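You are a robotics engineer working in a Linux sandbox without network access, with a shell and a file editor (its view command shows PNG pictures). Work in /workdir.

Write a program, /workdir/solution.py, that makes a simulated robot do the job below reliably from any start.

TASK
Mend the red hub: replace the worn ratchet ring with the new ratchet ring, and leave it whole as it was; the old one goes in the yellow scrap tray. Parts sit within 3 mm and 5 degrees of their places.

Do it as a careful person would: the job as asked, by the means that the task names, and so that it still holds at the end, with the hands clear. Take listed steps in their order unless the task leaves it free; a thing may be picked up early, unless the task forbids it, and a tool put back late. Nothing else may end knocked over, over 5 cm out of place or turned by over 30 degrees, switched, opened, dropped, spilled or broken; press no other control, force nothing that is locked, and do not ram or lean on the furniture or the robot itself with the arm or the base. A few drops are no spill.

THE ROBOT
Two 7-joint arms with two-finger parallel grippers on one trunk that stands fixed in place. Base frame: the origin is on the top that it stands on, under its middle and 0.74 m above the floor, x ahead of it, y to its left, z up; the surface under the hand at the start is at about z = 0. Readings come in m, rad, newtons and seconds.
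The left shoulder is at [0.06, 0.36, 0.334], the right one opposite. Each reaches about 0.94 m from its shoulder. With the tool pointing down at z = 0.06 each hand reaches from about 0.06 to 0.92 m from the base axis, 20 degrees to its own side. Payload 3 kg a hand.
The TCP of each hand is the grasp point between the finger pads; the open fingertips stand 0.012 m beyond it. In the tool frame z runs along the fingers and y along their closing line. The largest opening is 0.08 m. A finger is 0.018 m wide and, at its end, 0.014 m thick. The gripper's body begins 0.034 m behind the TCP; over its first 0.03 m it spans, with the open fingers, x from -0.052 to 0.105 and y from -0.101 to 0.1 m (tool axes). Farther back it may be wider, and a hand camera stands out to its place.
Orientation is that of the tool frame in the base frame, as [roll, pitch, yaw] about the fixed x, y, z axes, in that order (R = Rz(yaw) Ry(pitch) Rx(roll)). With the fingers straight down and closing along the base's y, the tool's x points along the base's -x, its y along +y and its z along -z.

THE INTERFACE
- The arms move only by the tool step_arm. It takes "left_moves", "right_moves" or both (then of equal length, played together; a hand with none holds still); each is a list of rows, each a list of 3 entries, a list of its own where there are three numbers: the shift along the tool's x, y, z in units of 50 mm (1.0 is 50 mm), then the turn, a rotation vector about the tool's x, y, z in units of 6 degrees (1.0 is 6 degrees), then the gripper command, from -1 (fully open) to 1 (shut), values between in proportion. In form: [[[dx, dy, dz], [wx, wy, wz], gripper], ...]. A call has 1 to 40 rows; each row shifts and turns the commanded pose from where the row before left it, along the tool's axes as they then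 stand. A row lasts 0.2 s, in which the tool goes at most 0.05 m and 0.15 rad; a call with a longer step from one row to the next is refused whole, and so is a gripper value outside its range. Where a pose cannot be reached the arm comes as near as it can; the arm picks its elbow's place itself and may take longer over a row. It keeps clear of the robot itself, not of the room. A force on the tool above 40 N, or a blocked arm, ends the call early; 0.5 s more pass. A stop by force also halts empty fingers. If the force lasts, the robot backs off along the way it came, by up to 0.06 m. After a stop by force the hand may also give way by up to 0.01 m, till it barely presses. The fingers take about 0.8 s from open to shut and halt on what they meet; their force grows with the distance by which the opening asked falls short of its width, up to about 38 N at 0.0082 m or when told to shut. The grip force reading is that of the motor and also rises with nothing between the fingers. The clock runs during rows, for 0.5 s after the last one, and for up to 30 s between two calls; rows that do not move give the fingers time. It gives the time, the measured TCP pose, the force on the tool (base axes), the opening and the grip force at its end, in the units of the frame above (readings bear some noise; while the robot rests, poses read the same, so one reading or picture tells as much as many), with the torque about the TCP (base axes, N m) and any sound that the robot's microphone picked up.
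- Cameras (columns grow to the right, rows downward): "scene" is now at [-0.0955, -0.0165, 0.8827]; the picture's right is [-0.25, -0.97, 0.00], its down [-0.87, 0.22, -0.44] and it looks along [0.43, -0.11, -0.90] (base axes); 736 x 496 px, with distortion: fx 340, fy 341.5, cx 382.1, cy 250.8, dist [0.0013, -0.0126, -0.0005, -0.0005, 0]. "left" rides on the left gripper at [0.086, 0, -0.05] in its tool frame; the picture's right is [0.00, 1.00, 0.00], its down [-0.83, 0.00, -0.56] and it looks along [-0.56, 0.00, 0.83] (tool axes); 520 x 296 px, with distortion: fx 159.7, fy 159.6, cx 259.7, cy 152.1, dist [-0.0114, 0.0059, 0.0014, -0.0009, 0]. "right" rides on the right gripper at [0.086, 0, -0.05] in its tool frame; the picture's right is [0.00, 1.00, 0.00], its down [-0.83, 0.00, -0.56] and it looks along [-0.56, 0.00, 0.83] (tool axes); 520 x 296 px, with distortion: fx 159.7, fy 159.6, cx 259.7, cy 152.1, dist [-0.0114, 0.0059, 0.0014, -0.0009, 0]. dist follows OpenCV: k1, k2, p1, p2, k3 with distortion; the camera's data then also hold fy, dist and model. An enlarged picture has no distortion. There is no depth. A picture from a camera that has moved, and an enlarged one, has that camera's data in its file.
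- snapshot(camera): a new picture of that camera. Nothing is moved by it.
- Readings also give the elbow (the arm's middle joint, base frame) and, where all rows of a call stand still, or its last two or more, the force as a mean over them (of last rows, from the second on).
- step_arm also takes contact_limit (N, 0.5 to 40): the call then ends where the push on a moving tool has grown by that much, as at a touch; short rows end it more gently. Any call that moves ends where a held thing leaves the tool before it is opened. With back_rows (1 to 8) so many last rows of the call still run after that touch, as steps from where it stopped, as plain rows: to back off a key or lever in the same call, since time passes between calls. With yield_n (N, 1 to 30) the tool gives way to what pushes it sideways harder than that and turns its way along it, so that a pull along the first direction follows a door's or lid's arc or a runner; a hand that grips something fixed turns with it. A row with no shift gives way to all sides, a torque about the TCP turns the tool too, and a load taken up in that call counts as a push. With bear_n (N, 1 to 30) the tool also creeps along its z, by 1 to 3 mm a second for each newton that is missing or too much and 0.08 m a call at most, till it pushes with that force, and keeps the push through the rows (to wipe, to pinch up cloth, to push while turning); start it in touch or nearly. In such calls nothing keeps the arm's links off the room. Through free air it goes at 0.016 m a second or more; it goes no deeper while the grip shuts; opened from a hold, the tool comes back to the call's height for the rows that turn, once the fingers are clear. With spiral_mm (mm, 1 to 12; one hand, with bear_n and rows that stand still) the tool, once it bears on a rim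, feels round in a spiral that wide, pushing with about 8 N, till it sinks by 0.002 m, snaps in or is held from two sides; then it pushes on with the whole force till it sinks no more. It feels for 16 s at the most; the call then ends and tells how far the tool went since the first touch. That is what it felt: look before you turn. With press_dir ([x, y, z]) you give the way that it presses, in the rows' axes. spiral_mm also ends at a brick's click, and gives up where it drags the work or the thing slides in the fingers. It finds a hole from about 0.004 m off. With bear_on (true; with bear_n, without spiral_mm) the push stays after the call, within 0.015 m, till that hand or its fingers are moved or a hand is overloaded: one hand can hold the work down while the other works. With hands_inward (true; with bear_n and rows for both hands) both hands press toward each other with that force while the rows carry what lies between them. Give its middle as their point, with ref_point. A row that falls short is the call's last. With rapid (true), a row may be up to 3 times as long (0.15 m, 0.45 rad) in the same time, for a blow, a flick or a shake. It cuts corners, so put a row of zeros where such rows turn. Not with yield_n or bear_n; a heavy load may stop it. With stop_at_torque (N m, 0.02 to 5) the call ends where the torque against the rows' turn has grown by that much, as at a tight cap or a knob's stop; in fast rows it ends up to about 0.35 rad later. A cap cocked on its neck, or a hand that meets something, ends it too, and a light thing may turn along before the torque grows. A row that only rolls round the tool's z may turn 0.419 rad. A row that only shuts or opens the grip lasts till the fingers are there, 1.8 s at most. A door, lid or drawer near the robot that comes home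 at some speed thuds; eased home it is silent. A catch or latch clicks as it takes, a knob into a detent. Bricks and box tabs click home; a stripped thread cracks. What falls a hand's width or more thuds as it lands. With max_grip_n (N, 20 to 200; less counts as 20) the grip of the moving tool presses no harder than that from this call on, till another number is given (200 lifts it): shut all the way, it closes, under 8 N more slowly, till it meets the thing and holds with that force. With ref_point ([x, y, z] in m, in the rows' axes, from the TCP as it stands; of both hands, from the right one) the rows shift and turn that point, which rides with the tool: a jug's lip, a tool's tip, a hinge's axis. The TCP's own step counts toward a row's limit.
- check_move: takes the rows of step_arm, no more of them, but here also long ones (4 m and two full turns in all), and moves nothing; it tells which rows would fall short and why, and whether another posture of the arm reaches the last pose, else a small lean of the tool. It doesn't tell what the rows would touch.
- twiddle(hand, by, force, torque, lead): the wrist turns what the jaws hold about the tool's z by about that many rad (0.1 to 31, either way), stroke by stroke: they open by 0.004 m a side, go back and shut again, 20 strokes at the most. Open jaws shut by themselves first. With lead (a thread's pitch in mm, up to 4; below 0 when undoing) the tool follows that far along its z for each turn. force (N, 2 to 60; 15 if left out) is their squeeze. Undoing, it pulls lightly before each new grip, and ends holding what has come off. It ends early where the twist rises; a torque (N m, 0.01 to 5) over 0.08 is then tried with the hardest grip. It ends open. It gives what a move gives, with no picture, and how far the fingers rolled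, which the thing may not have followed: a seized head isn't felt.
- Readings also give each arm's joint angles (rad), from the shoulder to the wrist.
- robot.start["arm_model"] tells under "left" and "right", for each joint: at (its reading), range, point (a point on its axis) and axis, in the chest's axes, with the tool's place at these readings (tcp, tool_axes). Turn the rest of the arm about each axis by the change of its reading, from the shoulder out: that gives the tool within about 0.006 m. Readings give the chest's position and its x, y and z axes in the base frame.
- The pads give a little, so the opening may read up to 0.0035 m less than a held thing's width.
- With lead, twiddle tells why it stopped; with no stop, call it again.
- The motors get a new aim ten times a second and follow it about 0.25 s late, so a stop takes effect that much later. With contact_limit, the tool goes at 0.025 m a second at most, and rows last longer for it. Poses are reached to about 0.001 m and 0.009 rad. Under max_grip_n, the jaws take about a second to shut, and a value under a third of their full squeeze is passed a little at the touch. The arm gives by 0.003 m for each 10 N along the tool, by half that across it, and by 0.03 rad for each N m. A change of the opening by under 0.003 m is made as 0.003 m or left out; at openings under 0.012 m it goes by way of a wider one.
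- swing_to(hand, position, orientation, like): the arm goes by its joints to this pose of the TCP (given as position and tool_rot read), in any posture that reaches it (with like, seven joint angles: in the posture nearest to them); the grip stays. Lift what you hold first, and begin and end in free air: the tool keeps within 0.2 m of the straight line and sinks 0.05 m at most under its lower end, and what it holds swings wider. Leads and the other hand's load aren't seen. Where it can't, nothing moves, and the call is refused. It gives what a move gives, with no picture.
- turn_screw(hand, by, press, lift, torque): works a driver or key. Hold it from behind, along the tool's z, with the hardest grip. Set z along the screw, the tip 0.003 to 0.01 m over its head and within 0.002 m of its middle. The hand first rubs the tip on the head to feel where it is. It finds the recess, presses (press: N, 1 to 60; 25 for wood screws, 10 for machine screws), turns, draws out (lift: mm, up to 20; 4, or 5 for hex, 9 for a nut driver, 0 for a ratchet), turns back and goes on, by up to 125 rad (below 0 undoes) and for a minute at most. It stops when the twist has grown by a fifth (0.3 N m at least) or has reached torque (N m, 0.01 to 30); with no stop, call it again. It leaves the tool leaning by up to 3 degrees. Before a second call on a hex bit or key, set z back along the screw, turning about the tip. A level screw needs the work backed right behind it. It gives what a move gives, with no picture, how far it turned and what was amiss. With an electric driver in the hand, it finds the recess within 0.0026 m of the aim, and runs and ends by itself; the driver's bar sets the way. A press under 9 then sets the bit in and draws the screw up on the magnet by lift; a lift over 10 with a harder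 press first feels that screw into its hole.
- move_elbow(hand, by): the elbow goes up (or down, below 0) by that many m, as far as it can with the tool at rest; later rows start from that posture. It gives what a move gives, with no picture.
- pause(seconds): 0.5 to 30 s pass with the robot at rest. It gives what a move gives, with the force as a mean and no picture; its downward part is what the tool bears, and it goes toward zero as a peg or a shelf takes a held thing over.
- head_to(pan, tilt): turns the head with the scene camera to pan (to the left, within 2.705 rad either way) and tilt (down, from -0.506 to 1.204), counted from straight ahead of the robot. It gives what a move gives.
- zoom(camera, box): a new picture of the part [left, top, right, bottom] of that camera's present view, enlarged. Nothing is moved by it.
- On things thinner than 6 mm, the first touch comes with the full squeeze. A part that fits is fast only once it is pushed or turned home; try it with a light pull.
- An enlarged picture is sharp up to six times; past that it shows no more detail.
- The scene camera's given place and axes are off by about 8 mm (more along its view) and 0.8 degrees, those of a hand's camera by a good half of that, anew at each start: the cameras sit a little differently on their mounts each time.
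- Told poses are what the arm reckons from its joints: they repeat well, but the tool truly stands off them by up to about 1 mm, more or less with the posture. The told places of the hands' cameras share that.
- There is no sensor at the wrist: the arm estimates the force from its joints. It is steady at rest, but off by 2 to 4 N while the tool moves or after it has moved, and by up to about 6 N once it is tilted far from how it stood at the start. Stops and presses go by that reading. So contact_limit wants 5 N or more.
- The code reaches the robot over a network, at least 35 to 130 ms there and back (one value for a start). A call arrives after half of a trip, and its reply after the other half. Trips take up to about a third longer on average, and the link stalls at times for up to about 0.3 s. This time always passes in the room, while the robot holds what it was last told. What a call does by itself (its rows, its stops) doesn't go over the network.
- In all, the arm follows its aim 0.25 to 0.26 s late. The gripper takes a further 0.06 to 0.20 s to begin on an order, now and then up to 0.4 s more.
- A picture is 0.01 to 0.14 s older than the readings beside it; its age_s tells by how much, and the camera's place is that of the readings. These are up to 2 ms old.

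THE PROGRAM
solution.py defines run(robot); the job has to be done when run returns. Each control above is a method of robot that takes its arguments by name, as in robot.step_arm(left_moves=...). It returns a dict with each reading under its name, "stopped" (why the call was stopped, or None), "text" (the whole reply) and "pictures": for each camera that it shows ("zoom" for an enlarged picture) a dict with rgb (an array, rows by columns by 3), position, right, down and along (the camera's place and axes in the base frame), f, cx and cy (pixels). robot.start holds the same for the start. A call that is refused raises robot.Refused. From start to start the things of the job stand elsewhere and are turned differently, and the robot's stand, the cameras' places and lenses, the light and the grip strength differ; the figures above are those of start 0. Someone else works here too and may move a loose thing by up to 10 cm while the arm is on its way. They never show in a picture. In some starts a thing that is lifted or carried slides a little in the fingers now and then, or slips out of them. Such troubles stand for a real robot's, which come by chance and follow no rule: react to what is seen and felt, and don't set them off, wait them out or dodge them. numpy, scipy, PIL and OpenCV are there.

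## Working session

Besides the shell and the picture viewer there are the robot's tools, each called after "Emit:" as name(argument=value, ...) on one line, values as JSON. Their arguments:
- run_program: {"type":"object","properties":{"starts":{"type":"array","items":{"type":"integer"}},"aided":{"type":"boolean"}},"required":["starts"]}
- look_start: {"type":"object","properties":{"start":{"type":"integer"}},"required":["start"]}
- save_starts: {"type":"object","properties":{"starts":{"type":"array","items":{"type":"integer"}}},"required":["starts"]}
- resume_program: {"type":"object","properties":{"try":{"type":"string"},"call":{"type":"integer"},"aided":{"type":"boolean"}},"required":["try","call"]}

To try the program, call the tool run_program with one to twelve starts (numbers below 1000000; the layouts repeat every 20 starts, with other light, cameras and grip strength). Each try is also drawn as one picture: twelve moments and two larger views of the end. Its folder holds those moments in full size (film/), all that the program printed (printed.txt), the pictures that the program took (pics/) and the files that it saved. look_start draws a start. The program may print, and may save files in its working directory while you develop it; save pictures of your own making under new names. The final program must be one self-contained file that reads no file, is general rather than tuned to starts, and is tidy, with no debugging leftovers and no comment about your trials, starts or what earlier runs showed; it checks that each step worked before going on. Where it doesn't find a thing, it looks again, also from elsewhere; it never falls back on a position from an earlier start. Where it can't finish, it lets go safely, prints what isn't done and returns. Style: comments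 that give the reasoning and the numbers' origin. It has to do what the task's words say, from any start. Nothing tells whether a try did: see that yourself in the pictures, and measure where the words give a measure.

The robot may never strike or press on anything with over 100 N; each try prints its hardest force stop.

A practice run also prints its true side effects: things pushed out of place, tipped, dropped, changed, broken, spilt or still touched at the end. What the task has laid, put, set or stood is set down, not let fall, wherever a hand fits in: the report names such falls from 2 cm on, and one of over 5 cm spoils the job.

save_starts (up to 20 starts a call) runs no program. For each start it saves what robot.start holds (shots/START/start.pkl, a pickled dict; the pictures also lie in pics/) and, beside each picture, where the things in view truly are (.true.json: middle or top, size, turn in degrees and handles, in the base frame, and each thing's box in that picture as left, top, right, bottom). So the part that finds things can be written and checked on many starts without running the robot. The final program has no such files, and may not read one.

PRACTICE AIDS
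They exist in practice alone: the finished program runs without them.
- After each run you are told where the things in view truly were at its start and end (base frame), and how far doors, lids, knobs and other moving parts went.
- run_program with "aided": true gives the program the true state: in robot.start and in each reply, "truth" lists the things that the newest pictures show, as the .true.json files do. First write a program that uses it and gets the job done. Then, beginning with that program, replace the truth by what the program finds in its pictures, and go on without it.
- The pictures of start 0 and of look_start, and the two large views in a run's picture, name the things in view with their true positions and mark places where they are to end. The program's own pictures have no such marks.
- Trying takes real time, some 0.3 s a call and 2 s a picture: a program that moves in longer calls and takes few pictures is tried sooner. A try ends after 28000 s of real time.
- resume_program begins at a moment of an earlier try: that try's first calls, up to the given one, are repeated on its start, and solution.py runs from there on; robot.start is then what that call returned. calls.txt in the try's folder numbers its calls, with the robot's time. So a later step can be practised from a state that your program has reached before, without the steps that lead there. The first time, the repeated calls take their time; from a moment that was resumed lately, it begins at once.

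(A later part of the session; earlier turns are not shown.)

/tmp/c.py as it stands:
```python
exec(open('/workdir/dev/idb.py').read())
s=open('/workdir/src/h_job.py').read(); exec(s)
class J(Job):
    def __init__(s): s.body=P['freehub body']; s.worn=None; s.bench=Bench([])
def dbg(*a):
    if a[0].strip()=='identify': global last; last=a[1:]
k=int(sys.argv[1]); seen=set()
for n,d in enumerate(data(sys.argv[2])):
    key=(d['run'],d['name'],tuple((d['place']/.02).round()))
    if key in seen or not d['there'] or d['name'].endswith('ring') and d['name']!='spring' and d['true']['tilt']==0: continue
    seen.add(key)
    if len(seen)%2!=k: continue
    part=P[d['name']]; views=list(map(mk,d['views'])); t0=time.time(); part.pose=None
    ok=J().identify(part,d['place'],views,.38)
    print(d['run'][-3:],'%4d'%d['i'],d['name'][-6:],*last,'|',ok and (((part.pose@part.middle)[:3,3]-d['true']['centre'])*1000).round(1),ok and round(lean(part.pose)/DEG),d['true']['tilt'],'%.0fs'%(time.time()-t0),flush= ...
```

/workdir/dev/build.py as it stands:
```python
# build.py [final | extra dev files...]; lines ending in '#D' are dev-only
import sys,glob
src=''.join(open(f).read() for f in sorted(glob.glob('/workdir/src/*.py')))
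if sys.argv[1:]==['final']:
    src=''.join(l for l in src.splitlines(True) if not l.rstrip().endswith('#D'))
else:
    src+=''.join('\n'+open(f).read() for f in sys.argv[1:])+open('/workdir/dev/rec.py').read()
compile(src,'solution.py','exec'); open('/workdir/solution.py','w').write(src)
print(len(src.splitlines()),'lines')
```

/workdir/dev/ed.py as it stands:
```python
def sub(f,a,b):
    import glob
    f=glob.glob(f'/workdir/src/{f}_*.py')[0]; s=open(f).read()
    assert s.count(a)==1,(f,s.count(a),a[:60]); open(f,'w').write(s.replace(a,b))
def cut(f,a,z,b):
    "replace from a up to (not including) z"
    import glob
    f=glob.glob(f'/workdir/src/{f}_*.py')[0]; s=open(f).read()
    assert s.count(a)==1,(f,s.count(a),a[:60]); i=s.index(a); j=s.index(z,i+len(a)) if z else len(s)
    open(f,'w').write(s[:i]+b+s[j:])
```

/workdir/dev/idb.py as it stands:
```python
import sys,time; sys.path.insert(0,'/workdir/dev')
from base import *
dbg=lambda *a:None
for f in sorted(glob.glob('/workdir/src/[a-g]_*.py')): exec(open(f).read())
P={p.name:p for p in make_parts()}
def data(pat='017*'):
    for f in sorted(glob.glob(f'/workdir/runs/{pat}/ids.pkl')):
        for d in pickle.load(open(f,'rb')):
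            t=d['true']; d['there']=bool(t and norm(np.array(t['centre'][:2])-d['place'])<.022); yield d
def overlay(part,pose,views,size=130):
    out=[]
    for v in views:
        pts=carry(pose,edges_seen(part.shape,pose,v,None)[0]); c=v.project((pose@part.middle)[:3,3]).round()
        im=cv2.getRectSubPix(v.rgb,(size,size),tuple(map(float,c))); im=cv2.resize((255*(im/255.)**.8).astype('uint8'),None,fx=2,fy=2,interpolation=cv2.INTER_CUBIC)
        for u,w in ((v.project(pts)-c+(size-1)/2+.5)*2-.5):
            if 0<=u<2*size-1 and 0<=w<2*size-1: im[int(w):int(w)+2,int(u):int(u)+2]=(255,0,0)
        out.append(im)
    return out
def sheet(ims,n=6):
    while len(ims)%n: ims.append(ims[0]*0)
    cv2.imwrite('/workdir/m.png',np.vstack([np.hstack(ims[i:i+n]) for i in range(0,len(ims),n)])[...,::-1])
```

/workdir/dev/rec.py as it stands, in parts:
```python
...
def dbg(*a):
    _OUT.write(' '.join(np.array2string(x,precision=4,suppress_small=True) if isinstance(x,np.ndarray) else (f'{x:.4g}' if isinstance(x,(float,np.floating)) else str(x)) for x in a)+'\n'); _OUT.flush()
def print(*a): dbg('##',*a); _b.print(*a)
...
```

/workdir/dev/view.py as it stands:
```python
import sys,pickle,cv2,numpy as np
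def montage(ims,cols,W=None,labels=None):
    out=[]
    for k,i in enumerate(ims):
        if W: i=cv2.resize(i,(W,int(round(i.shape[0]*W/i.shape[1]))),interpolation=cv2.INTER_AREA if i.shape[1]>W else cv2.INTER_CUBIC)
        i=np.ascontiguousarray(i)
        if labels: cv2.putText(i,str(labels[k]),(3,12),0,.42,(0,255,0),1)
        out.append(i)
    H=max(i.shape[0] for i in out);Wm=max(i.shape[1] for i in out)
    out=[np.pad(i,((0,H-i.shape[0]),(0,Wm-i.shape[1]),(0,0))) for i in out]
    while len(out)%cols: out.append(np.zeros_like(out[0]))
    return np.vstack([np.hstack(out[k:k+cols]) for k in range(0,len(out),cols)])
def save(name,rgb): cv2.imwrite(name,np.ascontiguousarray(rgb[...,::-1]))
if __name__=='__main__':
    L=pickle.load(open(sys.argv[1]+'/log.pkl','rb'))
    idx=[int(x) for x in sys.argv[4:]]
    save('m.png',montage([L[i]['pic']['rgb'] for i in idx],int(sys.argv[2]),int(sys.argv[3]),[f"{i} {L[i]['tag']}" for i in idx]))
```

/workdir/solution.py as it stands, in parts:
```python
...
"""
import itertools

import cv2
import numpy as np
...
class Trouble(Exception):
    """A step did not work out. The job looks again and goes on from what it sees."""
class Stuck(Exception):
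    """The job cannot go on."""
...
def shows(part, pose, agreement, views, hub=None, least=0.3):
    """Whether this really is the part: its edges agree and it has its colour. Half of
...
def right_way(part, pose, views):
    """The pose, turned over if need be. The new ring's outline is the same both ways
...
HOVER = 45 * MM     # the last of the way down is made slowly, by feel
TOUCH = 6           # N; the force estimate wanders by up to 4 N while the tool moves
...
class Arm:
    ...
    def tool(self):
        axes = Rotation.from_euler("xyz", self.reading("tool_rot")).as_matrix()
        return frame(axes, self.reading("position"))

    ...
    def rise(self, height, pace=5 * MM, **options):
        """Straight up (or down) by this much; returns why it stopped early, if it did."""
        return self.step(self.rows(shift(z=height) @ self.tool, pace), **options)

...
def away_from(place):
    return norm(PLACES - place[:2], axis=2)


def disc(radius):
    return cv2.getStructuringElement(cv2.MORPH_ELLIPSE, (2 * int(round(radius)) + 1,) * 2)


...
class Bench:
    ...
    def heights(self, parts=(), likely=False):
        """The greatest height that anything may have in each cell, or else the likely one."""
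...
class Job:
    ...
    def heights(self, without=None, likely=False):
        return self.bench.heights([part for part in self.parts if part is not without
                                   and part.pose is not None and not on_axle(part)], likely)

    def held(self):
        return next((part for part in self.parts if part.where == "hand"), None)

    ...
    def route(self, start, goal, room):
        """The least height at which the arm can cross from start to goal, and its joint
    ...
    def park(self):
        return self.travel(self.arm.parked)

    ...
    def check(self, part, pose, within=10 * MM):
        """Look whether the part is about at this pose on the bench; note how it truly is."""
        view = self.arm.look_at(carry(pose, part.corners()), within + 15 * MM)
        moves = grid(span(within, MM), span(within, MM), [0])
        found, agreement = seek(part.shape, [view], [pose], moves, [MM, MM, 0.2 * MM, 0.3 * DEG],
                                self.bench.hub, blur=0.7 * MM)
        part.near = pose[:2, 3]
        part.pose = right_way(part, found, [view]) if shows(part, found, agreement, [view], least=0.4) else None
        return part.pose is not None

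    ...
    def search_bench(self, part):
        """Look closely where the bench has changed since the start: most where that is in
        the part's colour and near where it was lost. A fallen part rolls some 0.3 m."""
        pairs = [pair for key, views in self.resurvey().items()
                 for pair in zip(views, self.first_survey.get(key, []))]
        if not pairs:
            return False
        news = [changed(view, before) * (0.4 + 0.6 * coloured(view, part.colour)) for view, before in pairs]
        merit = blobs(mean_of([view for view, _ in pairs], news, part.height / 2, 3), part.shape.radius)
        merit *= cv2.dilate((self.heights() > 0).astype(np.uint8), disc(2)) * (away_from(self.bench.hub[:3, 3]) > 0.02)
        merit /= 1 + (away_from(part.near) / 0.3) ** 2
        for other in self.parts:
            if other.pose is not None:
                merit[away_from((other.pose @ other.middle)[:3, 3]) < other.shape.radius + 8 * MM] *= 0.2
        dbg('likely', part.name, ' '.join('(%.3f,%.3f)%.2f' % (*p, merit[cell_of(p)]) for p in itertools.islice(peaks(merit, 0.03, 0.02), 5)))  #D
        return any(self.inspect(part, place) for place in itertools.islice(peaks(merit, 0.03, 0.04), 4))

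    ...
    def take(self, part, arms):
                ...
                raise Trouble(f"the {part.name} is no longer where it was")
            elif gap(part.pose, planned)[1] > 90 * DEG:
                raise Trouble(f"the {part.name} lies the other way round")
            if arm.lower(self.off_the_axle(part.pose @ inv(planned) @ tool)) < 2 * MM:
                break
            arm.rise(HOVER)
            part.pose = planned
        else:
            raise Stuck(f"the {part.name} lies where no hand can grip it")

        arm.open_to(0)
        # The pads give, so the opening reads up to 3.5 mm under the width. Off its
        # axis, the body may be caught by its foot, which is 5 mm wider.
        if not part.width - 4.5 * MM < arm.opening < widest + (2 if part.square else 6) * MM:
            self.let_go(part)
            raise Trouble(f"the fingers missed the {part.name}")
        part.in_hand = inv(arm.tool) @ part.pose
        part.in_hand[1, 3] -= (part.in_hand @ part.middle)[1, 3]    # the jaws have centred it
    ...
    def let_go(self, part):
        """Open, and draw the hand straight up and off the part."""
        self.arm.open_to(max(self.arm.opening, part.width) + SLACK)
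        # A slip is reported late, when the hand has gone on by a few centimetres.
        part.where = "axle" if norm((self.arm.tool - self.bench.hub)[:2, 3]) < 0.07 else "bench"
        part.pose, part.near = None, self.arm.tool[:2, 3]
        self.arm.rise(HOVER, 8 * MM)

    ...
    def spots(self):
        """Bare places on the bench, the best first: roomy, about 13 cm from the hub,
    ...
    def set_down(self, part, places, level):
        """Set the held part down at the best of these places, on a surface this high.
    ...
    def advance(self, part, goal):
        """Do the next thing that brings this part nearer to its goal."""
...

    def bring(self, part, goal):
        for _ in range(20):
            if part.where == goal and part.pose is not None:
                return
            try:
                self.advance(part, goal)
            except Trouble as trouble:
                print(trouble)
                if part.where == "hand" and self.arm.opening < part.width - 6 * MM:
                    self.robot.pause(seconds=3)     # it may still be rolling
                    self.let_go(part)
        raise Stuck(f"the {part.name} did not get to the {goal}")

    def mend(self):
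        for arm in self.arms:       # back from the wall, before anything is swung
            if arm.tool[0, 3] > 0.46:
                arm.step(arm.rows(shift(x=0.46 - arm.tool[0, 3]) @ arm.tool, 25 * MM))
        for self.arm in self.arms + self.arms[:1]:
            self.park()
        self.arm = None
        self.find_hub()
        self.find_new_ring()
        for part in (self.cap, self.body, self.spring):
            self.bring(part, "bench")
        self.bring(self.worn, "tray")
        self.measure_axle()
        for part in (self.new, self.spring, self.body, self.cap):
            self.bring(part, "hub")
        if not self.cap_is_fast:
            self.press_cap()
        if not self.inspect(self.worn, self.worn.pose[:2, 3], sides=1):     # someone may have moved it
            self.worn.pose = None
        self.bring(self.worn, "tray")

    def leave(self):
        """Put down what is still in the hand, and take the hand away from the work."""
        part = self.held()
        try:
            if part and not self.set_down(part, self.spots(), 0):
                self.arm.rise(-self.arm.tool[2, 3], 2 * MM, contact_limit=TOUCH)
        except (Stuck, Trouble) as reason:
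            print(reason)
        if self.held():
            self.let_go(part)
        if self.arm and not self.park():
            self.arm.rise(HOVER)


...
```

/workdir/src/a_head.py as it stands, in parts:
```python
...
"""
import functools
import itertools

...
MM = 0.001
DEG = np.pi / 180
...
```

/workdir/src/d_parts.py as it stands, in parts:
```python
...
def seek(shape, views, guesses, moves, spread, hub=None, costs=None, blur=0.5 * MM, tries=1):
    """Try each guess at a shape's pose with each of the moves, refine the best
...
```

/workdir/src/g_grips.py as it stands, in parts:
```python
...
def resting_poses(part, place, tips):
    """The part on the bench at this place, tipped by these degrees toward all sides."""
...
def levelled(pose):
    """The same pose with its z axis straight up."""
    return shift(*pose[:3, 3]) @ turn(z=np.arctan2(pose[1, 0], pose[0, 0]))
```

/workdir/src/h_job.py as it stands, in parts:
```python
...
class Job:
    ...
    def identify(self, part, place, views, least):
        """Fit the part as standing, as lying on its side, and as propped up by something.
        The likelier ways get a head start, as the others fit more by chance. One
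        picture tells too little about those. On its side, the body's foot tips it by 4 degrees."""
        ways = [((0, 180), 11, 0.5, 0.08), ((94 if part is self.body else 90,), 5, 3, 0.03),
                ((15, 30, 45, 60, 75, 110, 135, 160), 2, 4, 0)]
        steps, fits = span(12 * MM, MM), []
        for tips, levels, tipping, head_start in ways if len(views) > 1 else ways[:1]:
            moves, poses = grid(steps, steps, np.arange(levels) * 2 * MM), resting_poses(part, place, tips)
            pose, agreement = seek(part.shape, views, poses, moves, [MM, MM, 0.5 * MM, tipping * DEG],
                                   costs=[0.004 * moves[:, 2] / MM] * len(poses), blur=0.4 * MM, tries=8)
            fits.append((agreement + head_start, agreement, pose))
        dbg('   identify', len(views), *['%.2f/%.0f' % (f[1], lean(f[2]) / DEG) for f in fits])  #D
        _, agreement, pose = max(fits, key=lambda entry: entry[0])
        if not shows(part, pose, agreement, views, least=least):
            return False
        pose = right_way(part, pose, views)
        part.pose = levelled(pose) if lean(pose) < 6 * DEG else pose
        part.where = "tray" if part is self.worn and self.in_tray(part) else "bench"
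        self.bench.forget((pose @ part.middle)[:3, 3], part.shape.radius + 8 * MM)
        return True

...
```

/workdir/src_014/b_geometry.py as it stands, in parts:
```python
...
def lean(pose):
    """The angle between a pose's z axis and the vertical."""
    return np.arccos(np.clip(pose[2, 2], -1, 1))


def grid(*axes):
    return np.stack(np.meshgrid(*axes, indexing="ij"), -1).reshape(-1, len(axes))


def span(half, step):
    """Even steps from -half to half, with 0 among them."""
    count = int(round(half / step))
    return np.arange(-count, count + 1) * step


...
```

```bash
cd /workdir && cat dev/ed.py && python3 - <<'E'
exec(open('dev/ed.py').read())
sub('h','''        ways = [((0, 180), 11, 0.5, 0.08), ((94 if part is self.body else 90,), 5, 3, 0.03),
                ((15, 30, 45, 60, 75, 110, 135, 160), 2, 4, 0)]
        steps, fits = span(12 * MM, MM), []
        for tips, levels, tipping, head_start in ways if len(views) > 1 else ways[:1]:
            moves, poses = grid(steps, steps, np.arange(levels) * 2 * MM), resting_poses(part, place, tips)
            pose, agreement = seek(part.shape, views, poses, moves, [MM, MM, 0.5 * MM, tipping * DEG],
                                   costs=[0.004 * moves[:, 2] / MM] * len(poses), blur=0.4 * MM, tries=8)
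''','''        ways = [((0, 180), np.arange(0, 21, 2), 0.5, 0.08),
                ((94 if part is self.body else 90,), [-1, 0, 1, 3, 5, 7], 3, 0.03),
                ((15, 30, 45, 60, 75, 110, 135, 160), [-0.5, 1.5], 4, 0)]
        steps, fits = span(12 * MM, MM), []
        for tips, levels, tipping, head_start in ways if len(views) > 1 else ways[:1]:
            moves, poses = grid(steps, steps, np.array(levels) * MM), resting_poses(part, place, tips)
            pose, agreement = seek(part.shape, views, poses, moves, [MM, MM, 0.5 * MM, tipping * DEG],
                                   costs=[0.004 * moves[:, 2] / MM] * len(poses), blur=0.3 * MM, tries=8)
''')
E
(python3 /tmp/c.py 0 '017*' > /tmp/c0.txt 2>&1 &) ; python3 /tmp/c.py 1 '017*' > /tmp/c1.txt 2>&1; sleep 15; cat /tmp/c0.txt /tmp/c1.txt | sort
```

```text
def sub(f,a,b):
    import glob
    f=glob.glob(f'/workdir/src/{f}_*.py')[0]; s=open(f).read()
    assert s.count(a)==1,(f,s.count(a),a[:60]); open(f,'w').write(s.replace(a,b))
def cut(f,a,z,b):
    "replace from a up to (not including) z"
    import glob
    f=glob.glob(f'/workdir/src/{f}_*.py')[0]; s=open(f).read()
    assert s.count(a)==1,(f,s.count(a),a[:60]); i=s.index(a); j=s.index(z,i+len(a)) if z else len(s)
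    open(f,'w').write(s[:i]+b+s[j:])
100  173 b body 2 0.29/0 0.66/94 0.32/135 | [-0.3  0.7 -0.6] 94 94 13s
100  528 b body 2 0.21/0 0.72/95 0.28/111 | [-0.3  0.8 -0.7] 95 94 13s
100  589 b body 2 0.19/0 0.70/94 0.27/110 | [-0.2  0.2 -0.5] 94 94 12s
101  150 nd cap 2 0.72/180 0.34/90 0.51/15 | [ 0.2 -0.  -0.3] 180 180 5s
101  335 spring 2 0.41/0 0.39/90 0.39/16 | [-0.2 -0.9 -2.1] 0 12 4s
102  165 nd cap 2 0.24/180 0.62/90 0.33/62 | [ 0.5 -0.3 -0.1] 90 90 5s
102  294 spring 2 0.75/0 0.37/90 0.70/13 | [-0.1 -0.8 -0.9] 0 180 4s
103  141 nd cap 2 0.76/0 0.28/92 0.65/7 | [ 0.1  0.2 -0.3] 0 0 5s
103  248 spring 2 0.66/0 0.31/92 0.56/17 | [-0.2 -0.3 -0.9] 0 180 4s
104  153 nd cap 2 0.31/0 0.53/90 0.34/29 | [-0.1  0.6 -0.5] 90 90 5s
104  258 spring 2 0.77/0 0.37/92 0.66/14 | [ 0.4  0.2 -0.2] 0 180 4s
104  482 b body 2 0.25/180 0.56/94 0.37/111 | [ 0.4 -0.2 -0.8] 94 94 12s
104  831 nd cap 2 0.36/180 0.60/90 0.45/108 | [ 0.1  0.9 -0.1] 90 90 5s
105  154 nd cap 2 0.71/180 0.28/88 0.48/16 | [ 0.1 -0.2 -0.6] 180 180 5s
105  214 b body 2 0.17/180 0.62/94 0.24/76 | [-0.2 -0.5 -0.4] 94 94 12s
105  281 spring 2 0.50/0 0.38/92 0.63/44 | [ 0.4 -0.9 -1.8] 44 52 4s
105  347 n ring 2 0.63/0 0.30/88 0.56/8 | [ 0.4 -0.8 -2.2] 0 180 4s
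106  153 nd cap 2 0.24/0 0.50/89 0.31/17 | [ 1.1  0.6 -0.1] 89 90 5s
106  226 b body 2 0.77/0 0.30/94 0.47/14 | [ 0.5 -0.   0.1] 0 0 12s
106  287 spring 2 0.76/0 0.36/92 0.71/12 | [ 0.4  0.6 -0.4] 0 180 4s
107  334 b body 2 0.15/180 0.45/94 0.36/111 | [ 0.6 -0.3 -0. ] 94 94 12s
```

```bash
cd /workdir && python3 - <<'E'
exec(open('dev/ed.py').read())
sub('a','import functools\n','import collections\nimport functools\n')
cut('i','    def bring(self, part, goal):','    def mend(self):','''    def bring(self, part, goal):
        """Step by step till the part is there, or the same trouble has come five times."""
        troubles = collections.Counter()
        for _ in range(30):
            if part.where == goal and part.pose is not None:
                return
            try:
                self.advance(part, goal)
            except Trouble as trouble:
                print(trouble)
                if part.where == "hand" and self.arm.opening < part.width - 6 * MM:
                    self.robot.pause(seconds=3)     # it may still be rolling
                    self.let_go(part)
                troubles[str(trouble)] += 1
                if troubles[str(trouble)] == 5:
                    break
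        raise Stuck(f"the {part.name} did not get to the {goal}")

''')
sub('i','''            raise Stuck(f"the {part.name} lies where no hand can grip it")
''','''            part.pose = None        # a fresh map may show more room
            raise Trouble(f"the {part.name} lies where no hand can grip it")
''')
cut('i','    def leave(self):',None,'''    def unfinished(self):
        """The steps that are still to do."""
        steps = [] if self.worn.where == "tray" else ["the worn ring has to go in the tray"]
        order = self.new, self.spring, self.body, self.cap
        return steps + [f"the {part.name} has to go on the hub"
                        for part in itertools.dropwhile(lambda part: part.where == "hub", order)]

    def leave(self):
        """Put down what is still in the hand, and take the hand away from the work."""
        part = self.held()
        if part:
            with reported("no good place to put it down"):
                self.set_down(part, self.spots(), 0)
        with reported("the hand is not clear"):
            if self.held():         # then straight down, till it stands on whatever is there
                self.arm.rise(-self.arm.tool[2, 3], 2 * MM, contact_limit=TOUCH)
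                self.let_go(part)
            if self.arm and not self.park():
                self.arm.rise(HOVER)


@contextlib.contextmanager
def reported(what):
    """Whatever goes wrong is printed, so that the hand can still let go and leave."""
    try:
        yield
    except Exception as reason:
        print(f"{what}: {reason}")
        dbg(traceback.format_exc())  #D


def run(robot):
    job = Job(robot)
    with reported("the job has stopped"):
        job.mend()
        print("The hub is mended, and the worn ring lies in the scrap tray.")
    for step in job.unfinished():
        print(f"Not done: {step}.")
    job.leave()
''')
sub('a','import collections\n','import collections\nimport contextlib\n')
sub('a','import itertools\n','import itertools\nimport traceback  #D\n')
E
cat dev/rec.py; python3 dev/build.py final; python3 -m pyflakes solution.py; awk 'length>110' solution.py
```

```text
# ---- dev only
import pickle as _pk, builtins as _b, traceback as _tb, time as _tm
_OUT=open('out.txt','w')
def dbg(*a):
    _OUT.write(' '.join(np.array2string(x,precision=4,suppress_small=True) if isinstance(x,np.ndarray) else (f'{x:.4g}' if isinstance(x,(float,np.floating)) else str(x)) for x in a)+'\n'); _OUT.flush()
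def print(*a): dbg('##',*a); _b.print(*a)
class Rec:
    def __init__(s,r): s._r=r; s.start=r.start; s.Refused=r.Refused; s.log=[('start',{},r.start)]
    def __getattr__(s,n):
        def f(**k):
            try: out=getattr(s._r,n)(**k)
            except s._r.Refused as e:
                s.log.append((n,k,str(e))); dbg(' ',len(s.log)-1,n,'REFUSED',str(e)[:200]); raise
            s.log.append((n,k,out))
            if n in('step_arm','swing_to'):
                side=k.get('hand') or ('left' if 'left_moves' in k else 'right')
                ex=[l for l in out['text'].split('\n') if l.startswith('heard') or 'out of reach' in l]
                dbg(' ',len(s.log)-1,n[:5],side[0],out['time'],out[side+'_position'],out[side+'_force'],out[side+'_opening'],np.round(out[side+'_joint angles'],2).tolist()[:3],(out['stopped'] or '')[:70],*[e[:90] for e in ex])
            elif n=='check_move' and 'short: row' in out['text']: dbg(' ',len(s.log)-1,out['text'][:200])
            elif n=='zoom': dbg(' ',len(s.log)-1,'zoom')
            return out
        return f
_run=run
def run(robot):
    r=Rec(robot); t=_tm.process_time()
    try: _run(r)
    except Exception: dbg(_tb.format_exc()); raise
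    finally: dbg('## cpu',_tm.process_time()-t,'calls',len(r.log)); _pk.dump(r.log,open('log.pkl','wb'))
1830 lines
                legs = list(itertools.takewhile(bool, map(self.route, poses, poses[1:], itertools.repeat(room))))
        part.pose = right_way(part, found, [view]) if shows(part, found, agreement, [view], least=0.4) else None
        merit *= cv2.dilate((self.heights() > 0).astype(np.uint8), disc(2)) * (away_from(self.bench.hub[:3, 3]) > 0.02)
python3.13: No module named pyflakes
```

```bash
cd /workdir && python3 - <<'E'
exec(open('dev/ed.py').read())
sub('h','''                legs = list(itertools.takewhile(bool, map(self.route, poses, poses[1:], itertools.repeat(room))))
''','''                legs = (self.route(*ends, room) for ends in itertools.pairwise(poses))
                legs = list(itertools.takewhile(bool, legs))
''')
sub('h','''        part.near = pose[:2, 3]
        part.pose = right_way(part, found, [view]) if shows(part, found, agreement, [view], least=0.4) else None
''','''        part.pose, part.near = None, pose[:2, 3]
        if shows(part, found, agreement, [view], least=0.4):
            part.pose = right_way(part, found, [view])
''')
sub('h','''        merit *= cv2.dilate((self.heights() > 0).astype(np.uint8), disc(2)) * (away_from(self.bench.hub[:3, 3]) > 0.02)
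''','''        merit *= cv2.dilate((self.heights() > 0).astype(np.uint8), disc(2))
        merit *= away_from(self.bench.hub[:3, 3]) > 0.02
''')
E
python3 dev/build.py final; awk 'length>106' solution.py; grep -n "dbg" solution.py
```

```text
1833 lines
            yellow = blobs(mean_of(views, [coloured(view, "gold") for view in views], 5 * MM), RING.radius)
        news = [changed(view, before) * (0.4 + 0.6 * coloured(view, part.colour)) for view, before in pairs]
```

Emit:
run_program(starts=[34,35,36,37])

```text
start 34: the program ran to its end; ended at 587 s after 462 calls; force stops 0; side effects: none; picture: runs/018_start34/film.png
truly, at the start (base frame, m): new ratchet ring middle [0.374, -0.043, 0.005], turned 1.0 degrees; black freehub body middle [0.31, -0.115, 0.14], turned -90.0 degrees; axle end cap middle [0.31, -0.115, 0.168], turned -90.0 degrees; scrap top [0.42, -0.26, 0.004], turned -90.0 degrees; hub service leaflet middle [0.635, -0.131, 0.133], turned -89.0 degrees; sprocket cluster middle [0.33, -0.506, 0.072], turned 90.0 degrees; twenty-one-tooth sprocket middle [0.332, -0.425, 0.054], turned 180.0 degrees; bike computer middle [0.49, 0.14, 0.009], turned -90.0 degrees; seventeen-tooth sprocket middle [0.331, -0.385, 0.046], turned 180.0 degrees; fifteen-tooth sprocket middle [0.33, -0.465, 0.042], turned -90.0 degrees; short silver riser middle [0.38, 0.14, 0.005], turned -90.0 degrees; nineteen-tooth sprocket middle [0.332, -0.545, 0.05], turned 180.0 degrees; grey arm pad middle [0.39, 0.227, 0.011], turned -90.0 degrees; sprocket holder middle [0.33, -0.465, 0.019], turned -90.0 degrees
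truly, at the end (base frame, m): new ratchet ring middle [0.31, -0.115, 0.124], turned 117.0 degrees; black freehub body middle [0.31, -0.115, 0.14], turned -90.0 degrees; axle end cap middle [0.31, -0.115, 0.168], turned -91.0 degrees; worn ratchet ring middle [0.417, -0.26, 0.009], turned -90.0 degrees; scrap top [0.42, -0.261, 0.004], turned -90.0 degrees
something has moved where the part was to go
something has moved where the part was to go
the part slipped out of the fingers
looking for the freehub body
The hub is mended, and the worn ring lies in the scrap tray.

start 35: the program ran to its end; ended at 665 s after 431 calls; force stops 0; side effects: none; picture: runs/018_start35/film.png
truly, at the start (base frame, m): new ratchet ring middle [0.222, -0.273, 0.005], turned 162.0 degrees; black freehub body middle [0.31, -0.265, 0.14], turned -90.0 degrees; axle end cap middle [0.31, -0.265, 0.168], turned -90.0 degrees; scrap top [0.42, -0.41, 0.004], turned -90.0 degrees; sprocket cluster middle [0.33, -0.656, 0.072], turned 90.0 degrees; twenty-one-tooth sprocket middle [0.332, -0.575, 0.054], turned 180.0 degrees; seventeen-tooth sprocket middle [0.331, -0.535, 0.046], turned 180.0 degrees; fifteen-tooth sprocket middle [0.33, -0.614, 0.042], turned -90.0 degrees; nineteen-tooth sprocket middle [0.332, -0.695, 0.05], turned 180.0 degrees; sprocket holder middle [0.33, -0.615, 0.019], turned -90.0 degrees; yellow scrap tray middle [0.42, -0.41, 0.015], turned -90.0 degrees
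truly, at the end (base frame, m): new ratchet ring middle [0.222, -0.273, 0.005], turned 162.0 degrees; ratchet spring middle [0.367, -0.121, 0.004], turned -165.0 degrees; black freehub body middle [0.413, -0.183, 0.02], turned -90.0 degrees; axle end cap middle [0.302, -0.134, 0.008], turned -154.0 degrees; worn ratchet ring middle [0.407, -0.416, 0.009], turned -154.0 degrees; scrap top [0.42, -0.41, 0.004], turned -90.0 degrees
the new ring lies where no hand can grip it
looking for the new ring
the job has stopped: 'NoneType' object is not subscriptable
Not done: the new ring has to go on the hub.
Not done: the spring has to go on the hub.
Not done: the freehub body has to go on the hub.
Not done: the end cap has to go on the hub.

start 36: the program ran to its end; ended at 476 s after 343 calls; force stops 0; side effects: none; picture: runs/018_start36/film.png
truly, at the start (base frame, m): new ratchet ring middle [0.19, -0.135, 0.005], turned -43.0 degrees; black freehub body middle [0.31, -0.165, 0.14], turned -90.0 degrees; axle end cap middle [0.31, -0.165, 0.168], turned -90.0 degrees; scrap top [0.42, -0.31, 0.004], turned -90.0 degrees; hub service leaflet middle [0.609, -0.199, 0.133], turned -88.0 degrees; sprocket cluster middle [0.33, -0.556, 0.072], turned 90.0 degrees; twenty-one-tooth sprocket middle [0.332, -0.475, 0.054], turned 180.0 degrees; seventeen-tooth sprocket middle [0.331, -0.435, 0.046], turned 180.0 degrees; bike computer middle [0.49, 0.09, 0.009], turned -90.0 degrees; fifteen-tooth sprocket middle [0.33, -0.514, 0.042], turned -90.0 degrees; nineteen-tooth sprocket middle [0.332, -0.595, 0.05], turned 180.0 degrees; short silver riser middle [0.38, 0.09, 0.005], turned -90.0 degrees; sprocket holder middle [0.33, -0.515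, 0.019], turned -90.0 degrees
truly, at the end (base frame, m): black freehub body middle [0.31, -0.165, 0.14], turned -90.0 degrees; axle end cap middle [0.31, -0.165, 0.168], turned -90.0 degrees; worn ratchet ring middle [0.417, -0.312, 0.009], turned -90.0 degrees; scrap top [0.42, -0.31, 0.004], turned -90.0 degrees
The hub is mended, and the worn ring lies in the scrap tray.

start 37: the program ran to its end; ended at 2102 s after 1343 calls; force stops 0; side effects: none; picture: runs/018_start37/film.png
truly, at the start (base frame, m): new ratchet ring middle [0.205, -0.152, 0.005], turned 124.0 degrees; black freehub body middle [0.31, -0.265, 0.14], turned -90.0 degrees; axle end cap middle [0.31, -0.265, 0.168], turned -90.0 degrees; scrap top [0.42, -0.41, 0.004], turned -90.0 degrees; seventeen-tooth sprocket middle [0.331, -0.535, 0.046], turned 180.0 degrees; bike computer middle [0.49, -0.01, 0.009], turned -90.0 degrees; twenty-one-tooth sprocket middle [0.332, -0.575, 0.054], turned 180.0 degrees; sprocket cluster middle [0.33, -0.656, 0.072], turned 90.0 degrees; fifteen-tooth sprocket middle [0.33, -0.614, 0.042], turned -90.0 degrees; grey arm pad middle [0.39, 0.077, 0.011], turned -90.0 degrees
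truly, at the end (base frame, m): black freehub body middle [0.31, -0.265, 0.14], turned 49.0 degrees; axle end cap middle [0.31, -0.265, 0.168], turned 33.0 degrees; worn ratchet ring middle [0.419, -0.42, 0.009], turned -90.0 degrees; scrap top [0.42, -0.41, 0.004], turned -90.0 degrees
the part slipped out of the fingers
looking for the freehub body
the fingers missed the freehub body
looking for the freehub body
the part slipped out of the fingers
looking for the freehub body
looking for the freehub body
the part slipped out of the fingers
looking for the end cap
the fingers missed the end cap
looking for the end cap
the fingers missed the end cap
looking for the end cap
the fingers missed the end cap
looking for the end cap
the end cap is no longer where it was
looking for the end cap
looking for the end cap
The hub is mended, and the worn ring lies in the scrap tray.
```

```bash
cd /workdir && ls runs/018_start35 && tail -5 runs/018_start35/calls.txt && cat dev/base.py && cat dev/z.py && ls runs/018_start37/pics | wc -l
```

```text
calls.txt
film
film.png
pics
printed.txt
solution.py
421 658.0 s swing_to
422 659.5 s swing_to
423 661.7 s swing_to
424 663.4 s swing_to
425 664.9 s swing_to
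import pickle,sys,glob
sys.path.insert(0,'/workdir/dev')
import cv2, numpy as np
from numpy.linalg import inv,norm
from scipy.spatial.transform import Rotation
from view import montage,save
np.set_printoptions(precision=2,suppress=True,linewidth=170)
MM=1e-3
for f in ('b_geometry','c_edges'): exec(open(f'/workdir/src/{f}.py').read())
def campose(p): 
    R=np.array([p['right'],p['down'],p['along']]).T
    return frame(Rotation.from_matrix(R).as_matrix(),p['position'])
def load(run):
    L=pickle.load(open(f'/workdir/runs/{run}/log.pkl','rb'))
    for e in L:
        e['tool']=frame(e['R'],e['p']); e['view']=View(e['pic'],campose(e['pic']),e['tool'])
    return L
def draw(view,terms,k=2,gamma=.6,crop=None,col=(0,255,0)):
    im=cv2.resize((255*(view.rgb/255.)**gamma).astype('uint8'),None,fx=k,fy=k,interpolation=cv2.INTER_CUBIC)
    allp=[]
    for pose,P in terms:
        px=(view.pixels(carry(pose,P))+.5)*k-.5; allp.append(px)
        for u,v in px:
            if 0<=u<im.shape[1]-1 and 0<=v<im.shape[0]-1: im[int(v):int(v)+2,int(u):int(u)+2]=col
    if crop:
        allp=np.vstack(allp);c=(allp.min(0)+allp.max(0))/2;w,h=crop
        l=int(np.clip(c[0]-w/2,0,max(0,im.shape[1]-w)));t=int(np.clip(c[1]-h/2,0,max(0,im.shape[0]-h)))
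        im=im[t:t+h,l:l+w]
    return im
RUNS=['007_start%d'%s for s in (1,2,3,5,8,10,11,17)]
def unit(v): return np.array(v,float)/norm(v)
def nominal(L):
    e=L[0]; m=inv(e['tool'])@e['view'].camera; return m
def line(a,b,n):
    a,b=np.array(a,float),np.array(b,float); return np.linspace(a,b,n)*MM,np.tile(unit(b-a),(n,1))
def circle(r,z,n=60,c=(0,0),a0=0,a1=2*np.pi):
    a=np.linspace(a0,a1,n,endpoint=False); return np.c_[c[0]+r*np.cos(a),c[1]+r*np.sin(a),z+0*a]*MM,np.c_[-np.sin(a),np.cos(a),0*a]
def cat(ls): return np.vstack([l[0] for l in ls]),np.vstack([l[1] for l in ls])
def padedges(op,g):
    h=op*500; za,zb,yc,yc2,xa=g; out=[]
    for s in(-1,1):
        out+=[line((xa,s*(h+2),za),(xa,s*(h+9),za),12),line((-8.75,s*(h+1.5),zb),(-8.75,s*(h+6),zb),8),line((8.75,s*(h+yc2),-4),(8.75,s*(h+yc),9),16)]
    return cat(out)
NAMES=dict(cap='axle end cap',body='black freehub body',spring='ratchet spring',worn='worn ratchet ring',new='new ratchet ring')
def loadcal():
    C=pickle.load(open('/workdir/dev/cal.pkl','rb'));D={}
    for r in RUNS:
        D[r]=load(r)
        for e in D[r]: e['view'].camera=e['tool']@C[r][0]; e['hub']=C[r][1]; e['run']=r; e['mount']=C[r][0]
    return [e for r in RUNS for e in D[r]]
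def src(*names):
    for f in names: exec(open(glob.glob(f'/workdir/src/{f}_*.py')[0]).read(),globals())
def rlog(run): return pickle.load(open(f'/workdir/runs/{run}/log.pkl','rb'))
def zooms(run): return {i:o['pictures']['zoom'] for i,(n,k,o) in enumerate(rlog(run)) if n=='zoom'}
class Replay:
    class Refused(Exception): pass
    class End(BaseException): pass
    def __init__(s,run,stop=None): s.log=rlog(run); s.start=s.log[0][2]; s.i=0; s.stop=stop or len(s.log)-1
    def __getattr__(s,n):
        def f(**k):
            if s.i>=s.stop: raise s.End('end')
            s.i+=1; m,_,out=s.log[s.i]
            if m!=n: raise s.End(f'diverged at {s.i}: {m} vs {n}')
            if isinstance(out,str): raise s.Refused(out)
            return out
        return f
def collect(run,stop=None,code=None,patch=None):
    "replay a run with its own code; every call of shows is recorded"
    g={'dbg':lambda *a:None,'print':lambda *a:None}
    s=open(code or f'/workdir/runs/{run}/solution.py').read().split('# ---- dev only')[0]; exec(s,g)
    rec=[]; old=g['shows']; r=Replay(run,stop); job=g['Job'](r)
    def shows(part,pose,agreement,views,*a,**k):
        ok=old(part,pose,agreement,views,*a,**k)
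        rec.append(dict(run=run,i=r.i,name=part.name,pose=pose,ag=agreement,ok=ok,by=sys._getframe(1).f_code.co_name,hub=job.bench.hub.copy(),pred=part.in_hand,
            views=[(dict(rgb=v.rgb,f=v.focal,cx=v.middle[0],cy=v.middle[1]),v.camera,v.tool,v.grey) for v in views]))
        return ok
    g['shows']=shows
    L=open(f'/workdir/runs/{run}/out.txt').read().split('\n'); drops={int(L[i-1].split()[0]) for i,l in enumerate(L) if l.startswith('## DROP')}
    sw=g['Arm'].swing
    def swing(a,j):
        ok=sw(a,j)
        if r.i in drops:
            a.step([[[0,0,0],[0,0,0],a.grip]]*2); a.open_to(0); raise g['Trouble']('slipped')
        return ok
    g['Arm'].swing=swing
    if patch: patch(g,job,r)
    try: job.mend()
    except (Replay.End,g['Stuck']) as e: print('replay ends at',r.i,e)
    for e in rec: e['axle']=job.bench.hub
    return rec,job,g
def mk(t):
    v=View(t[0],t[1],t[2]); v.grey=t[3]; return v
import sys
exec(open('dev/base.py').read())
Z=zooms(sys.argv[1]); ids=[int(a) for a in sys.argv[2:]]
ims=[]
for i in ids:
    im=(255*(Z[i]['rgb']/255.)**.8).astype('uint8').copy(); cv2.putText(im,str(i),(4,16),0,.55,(255,0,255),2); ims.append(im)
cols=3 if len(ims)>4 else 2
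h,w=max(i.shape[0] for i in ims),max(i.shape[1] for i in ims)
M=np.zeros((h*((len(ims)+cols-1)//cols),w*min(cols,len(ims)),3),'uint8')
for n,im in enumerate(ims): M[n//cols*h:n//cols*h+im.shape[0],n%cols*w:n%cols*w+im.shape[1]]=im
cv2.imwrite('m.png',M[...,::-1])
560
```

View /workdir/runs/018_start35/film.png

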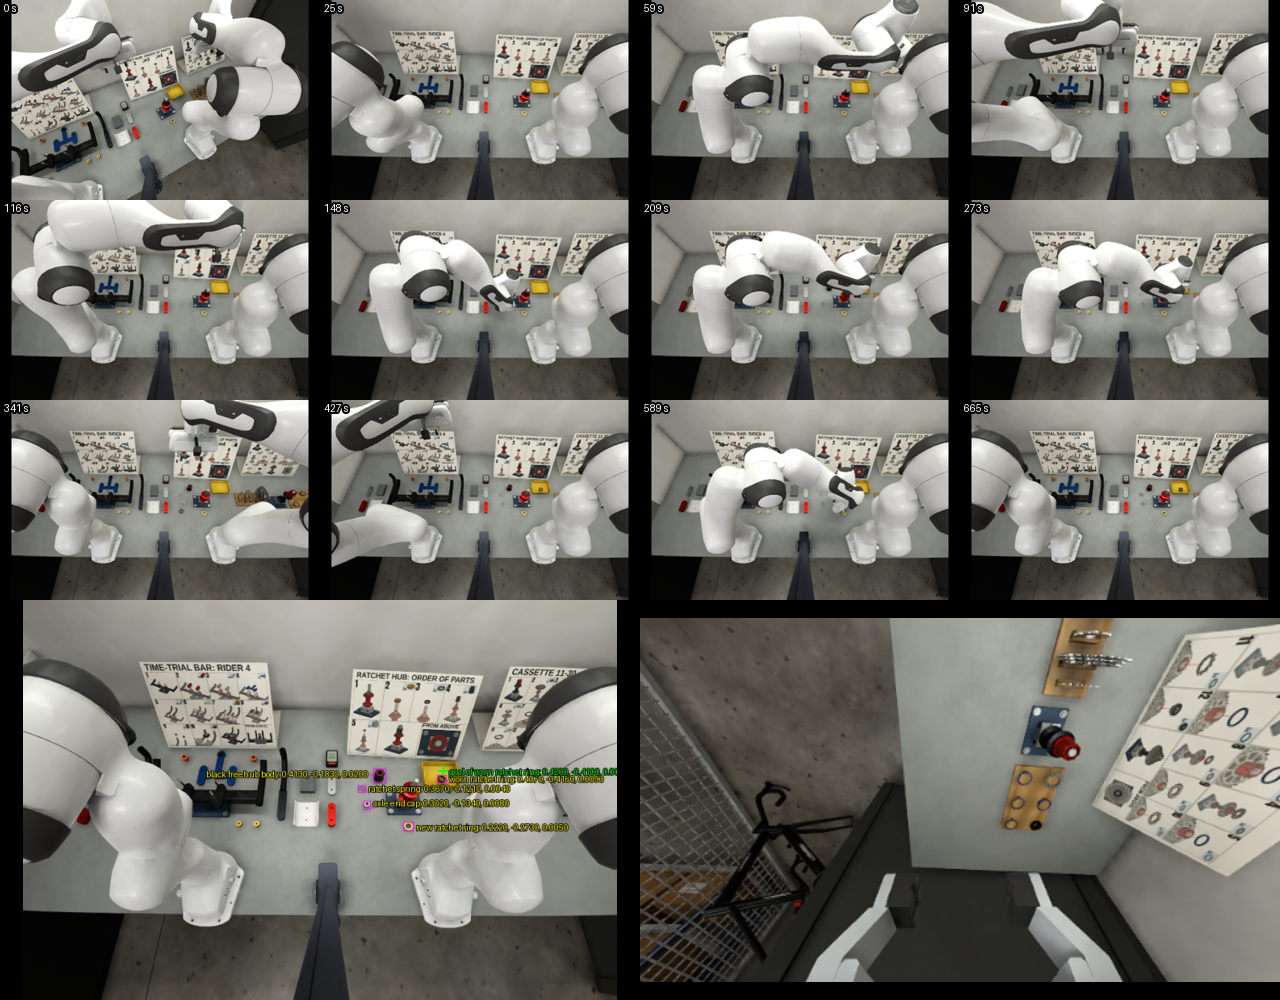

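```bash
cd /workdir && python3 - <<'E'
exec(open('dev/ed.py').read())
sub('h','''        part.pose = levelled(pose) if lean(pose) < 6 * DEG else pose
''','''        part.pose, part.near = levelled(pose) if lean(pose) < 6 * DEG else pose, place
''')
E
python3 dev/build.py
```

```text
1881 lines
```

Emit:
run_program(starts=[35,37])

```text
start 35: the program ran to its end; ended at 616 s after 398 calls; force stops 0; side effects: none; picture: runs/019_start35/film.png
truly, at the start (base frame, m): new ratchet ring middle [0.222, -0.273, 0.005], turned 162.0 degrees; black freehub body middle [0.31, -0.265, 0.14], turned -90.0 degrees; axle end cap middle [0.31, -0.265, 0.168], turned -90.0 degrees; scrap top [0.42, -0.41, 0.004], turned -90.0 degrees; sprocket cluster middle [0.33, -0.656, 0.072], turned 90.0 degrees; twenty-one-tooth sprocket middle [0.332, -0.575, 0.054], turned 180.0 degrees; seventeen-tooth sprocket middle [0.331, -0.535, 0.046], turned 180.0 degrees; fifteen-tooth sprocket middle [0.33, -0.614, 0.042], turned -90.0 degrees; nineteen-tooth sprocket middle [0.332, -0.695, 0.05], turned 180.0 degrees; sprocket holder middle [0.33, -0.615, 0.019], turned -90.0 degrees; yellow scrap tray middle [0.42, -0.41, 0.015], turned -90.0 degrees
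truly, at the end (base frame, m): new ratchet ring middle [0.222, -0.273, 0.005], turned 162.0 degrees; ratchet spring middle [0.328, -0.135, 0.004], turned 165.0 degrees; black freehub body middle [0.564, 0.183, 0.019], turned 84.0 degrees; axle end cap middle [0.411, -0.182, 0.008], turned -90.0 degrees; worn ratchet ring middle [0.42, -0.42, 0.009], turned 180.0 degrees; scrap top [0.42, -0.41, 0.004], turned -90.0 degrees; yellow scrap tray middle [0.42, -0.41, 0.015], turned -90.0 degrees; seventeen-tooth sprocket middle [0.331, -0.535, 0.046], turned 180.0 degrees; tall red riser middle [0.26, -0.01, 0.01], turned -90.0 degrees; twenty-one-tooth sprocket middle [0.332, -0.575, 0.054], turned 180.0 degrees; short silver riser middle [0.38, -0.01, 0.005], turned -90.0 degrees; hub service leaflet middle [0.599, -0.282, 0.133], turned -93.0 degrees; fifteen-tooth sprocket middle [0.33, -0.614, 0.042], turned -90.0 degrees
the part slipped out of the fingers
looking for the freehub body
the new ring lies where no hand can grip it
looking for the new ring
the job has stopped: the arm cannot get over the bench
Not done: the new ring has to go on the hub.
Not done: the spring has to go on the hub.
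Not done: the freehub body has to go on the hub.
Not done: the end cap has to go on the hub.

start 37: the program ran to its end; ended at 1333 s after 875 calls; force stops 0; side effects: none; picture: runs/019_start37/film.png
truly, at the start (base frame, m): new ratchet ring middle [0.205, -0.152, 0.005], turned 124.0 degrees; black freehub body middle [0.31, -0.265, 0.14], turned -90.0 degrees; axle end cap middle [0.31, -0.265, 0.168], turned -90.0 degrees; scrap top [0.42, -0.41, 0.004], turned -90.0 degrees; seventeen-tooth sprocket middle [0.331, -0.535, 0.046], turned 180.0 degrees; bike computer middle [0.49, -0.01, 0.009], turned -90.0 degrees; twenty-one-tooth sprocket middle [0.332, -0.575, 0.054], turned 180.0 degrees; sprocket cluster middle [0.33, -0.656, 0.072], turned 90.0 degrees; fifteen-tooth sprocket middle [0.33, -0.614, 0.042], turned -90.0 degrees; grey arm pad middle [0.39, 0.077, 0.011], turned -90.0 degrees
truly, at the end (base frame, m): black freehub body middle [0.31, -0.265, 0.14], turned -89.0 degrees; axle end cap middle [0.414, -0.215, 0.011], turned -150.0 degrees; worn ratchet ring middle [0.419, -0.408, 0.009], turned -114.0 degrees; scrap top [0.42, -0.41, 0.004], turned -90.0 degrees
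the freehub body is no longer where it was
looking for the freehub body
the part slipped out of the fingers
looking for the end cap
the end cap is no longer where it was
looking for the end cap
the fingers missed the end cap
looking for the end cap
the fingers missed the end cap
looking for the end cap
the fingers missed the end cap
looking for the end cap
the fingers missed the end cap
looking for the end cap
the fingers missed the end cap
the job has stopped: the end cap did not get to the hub
Not done: the end cap has to go on the hub.
```

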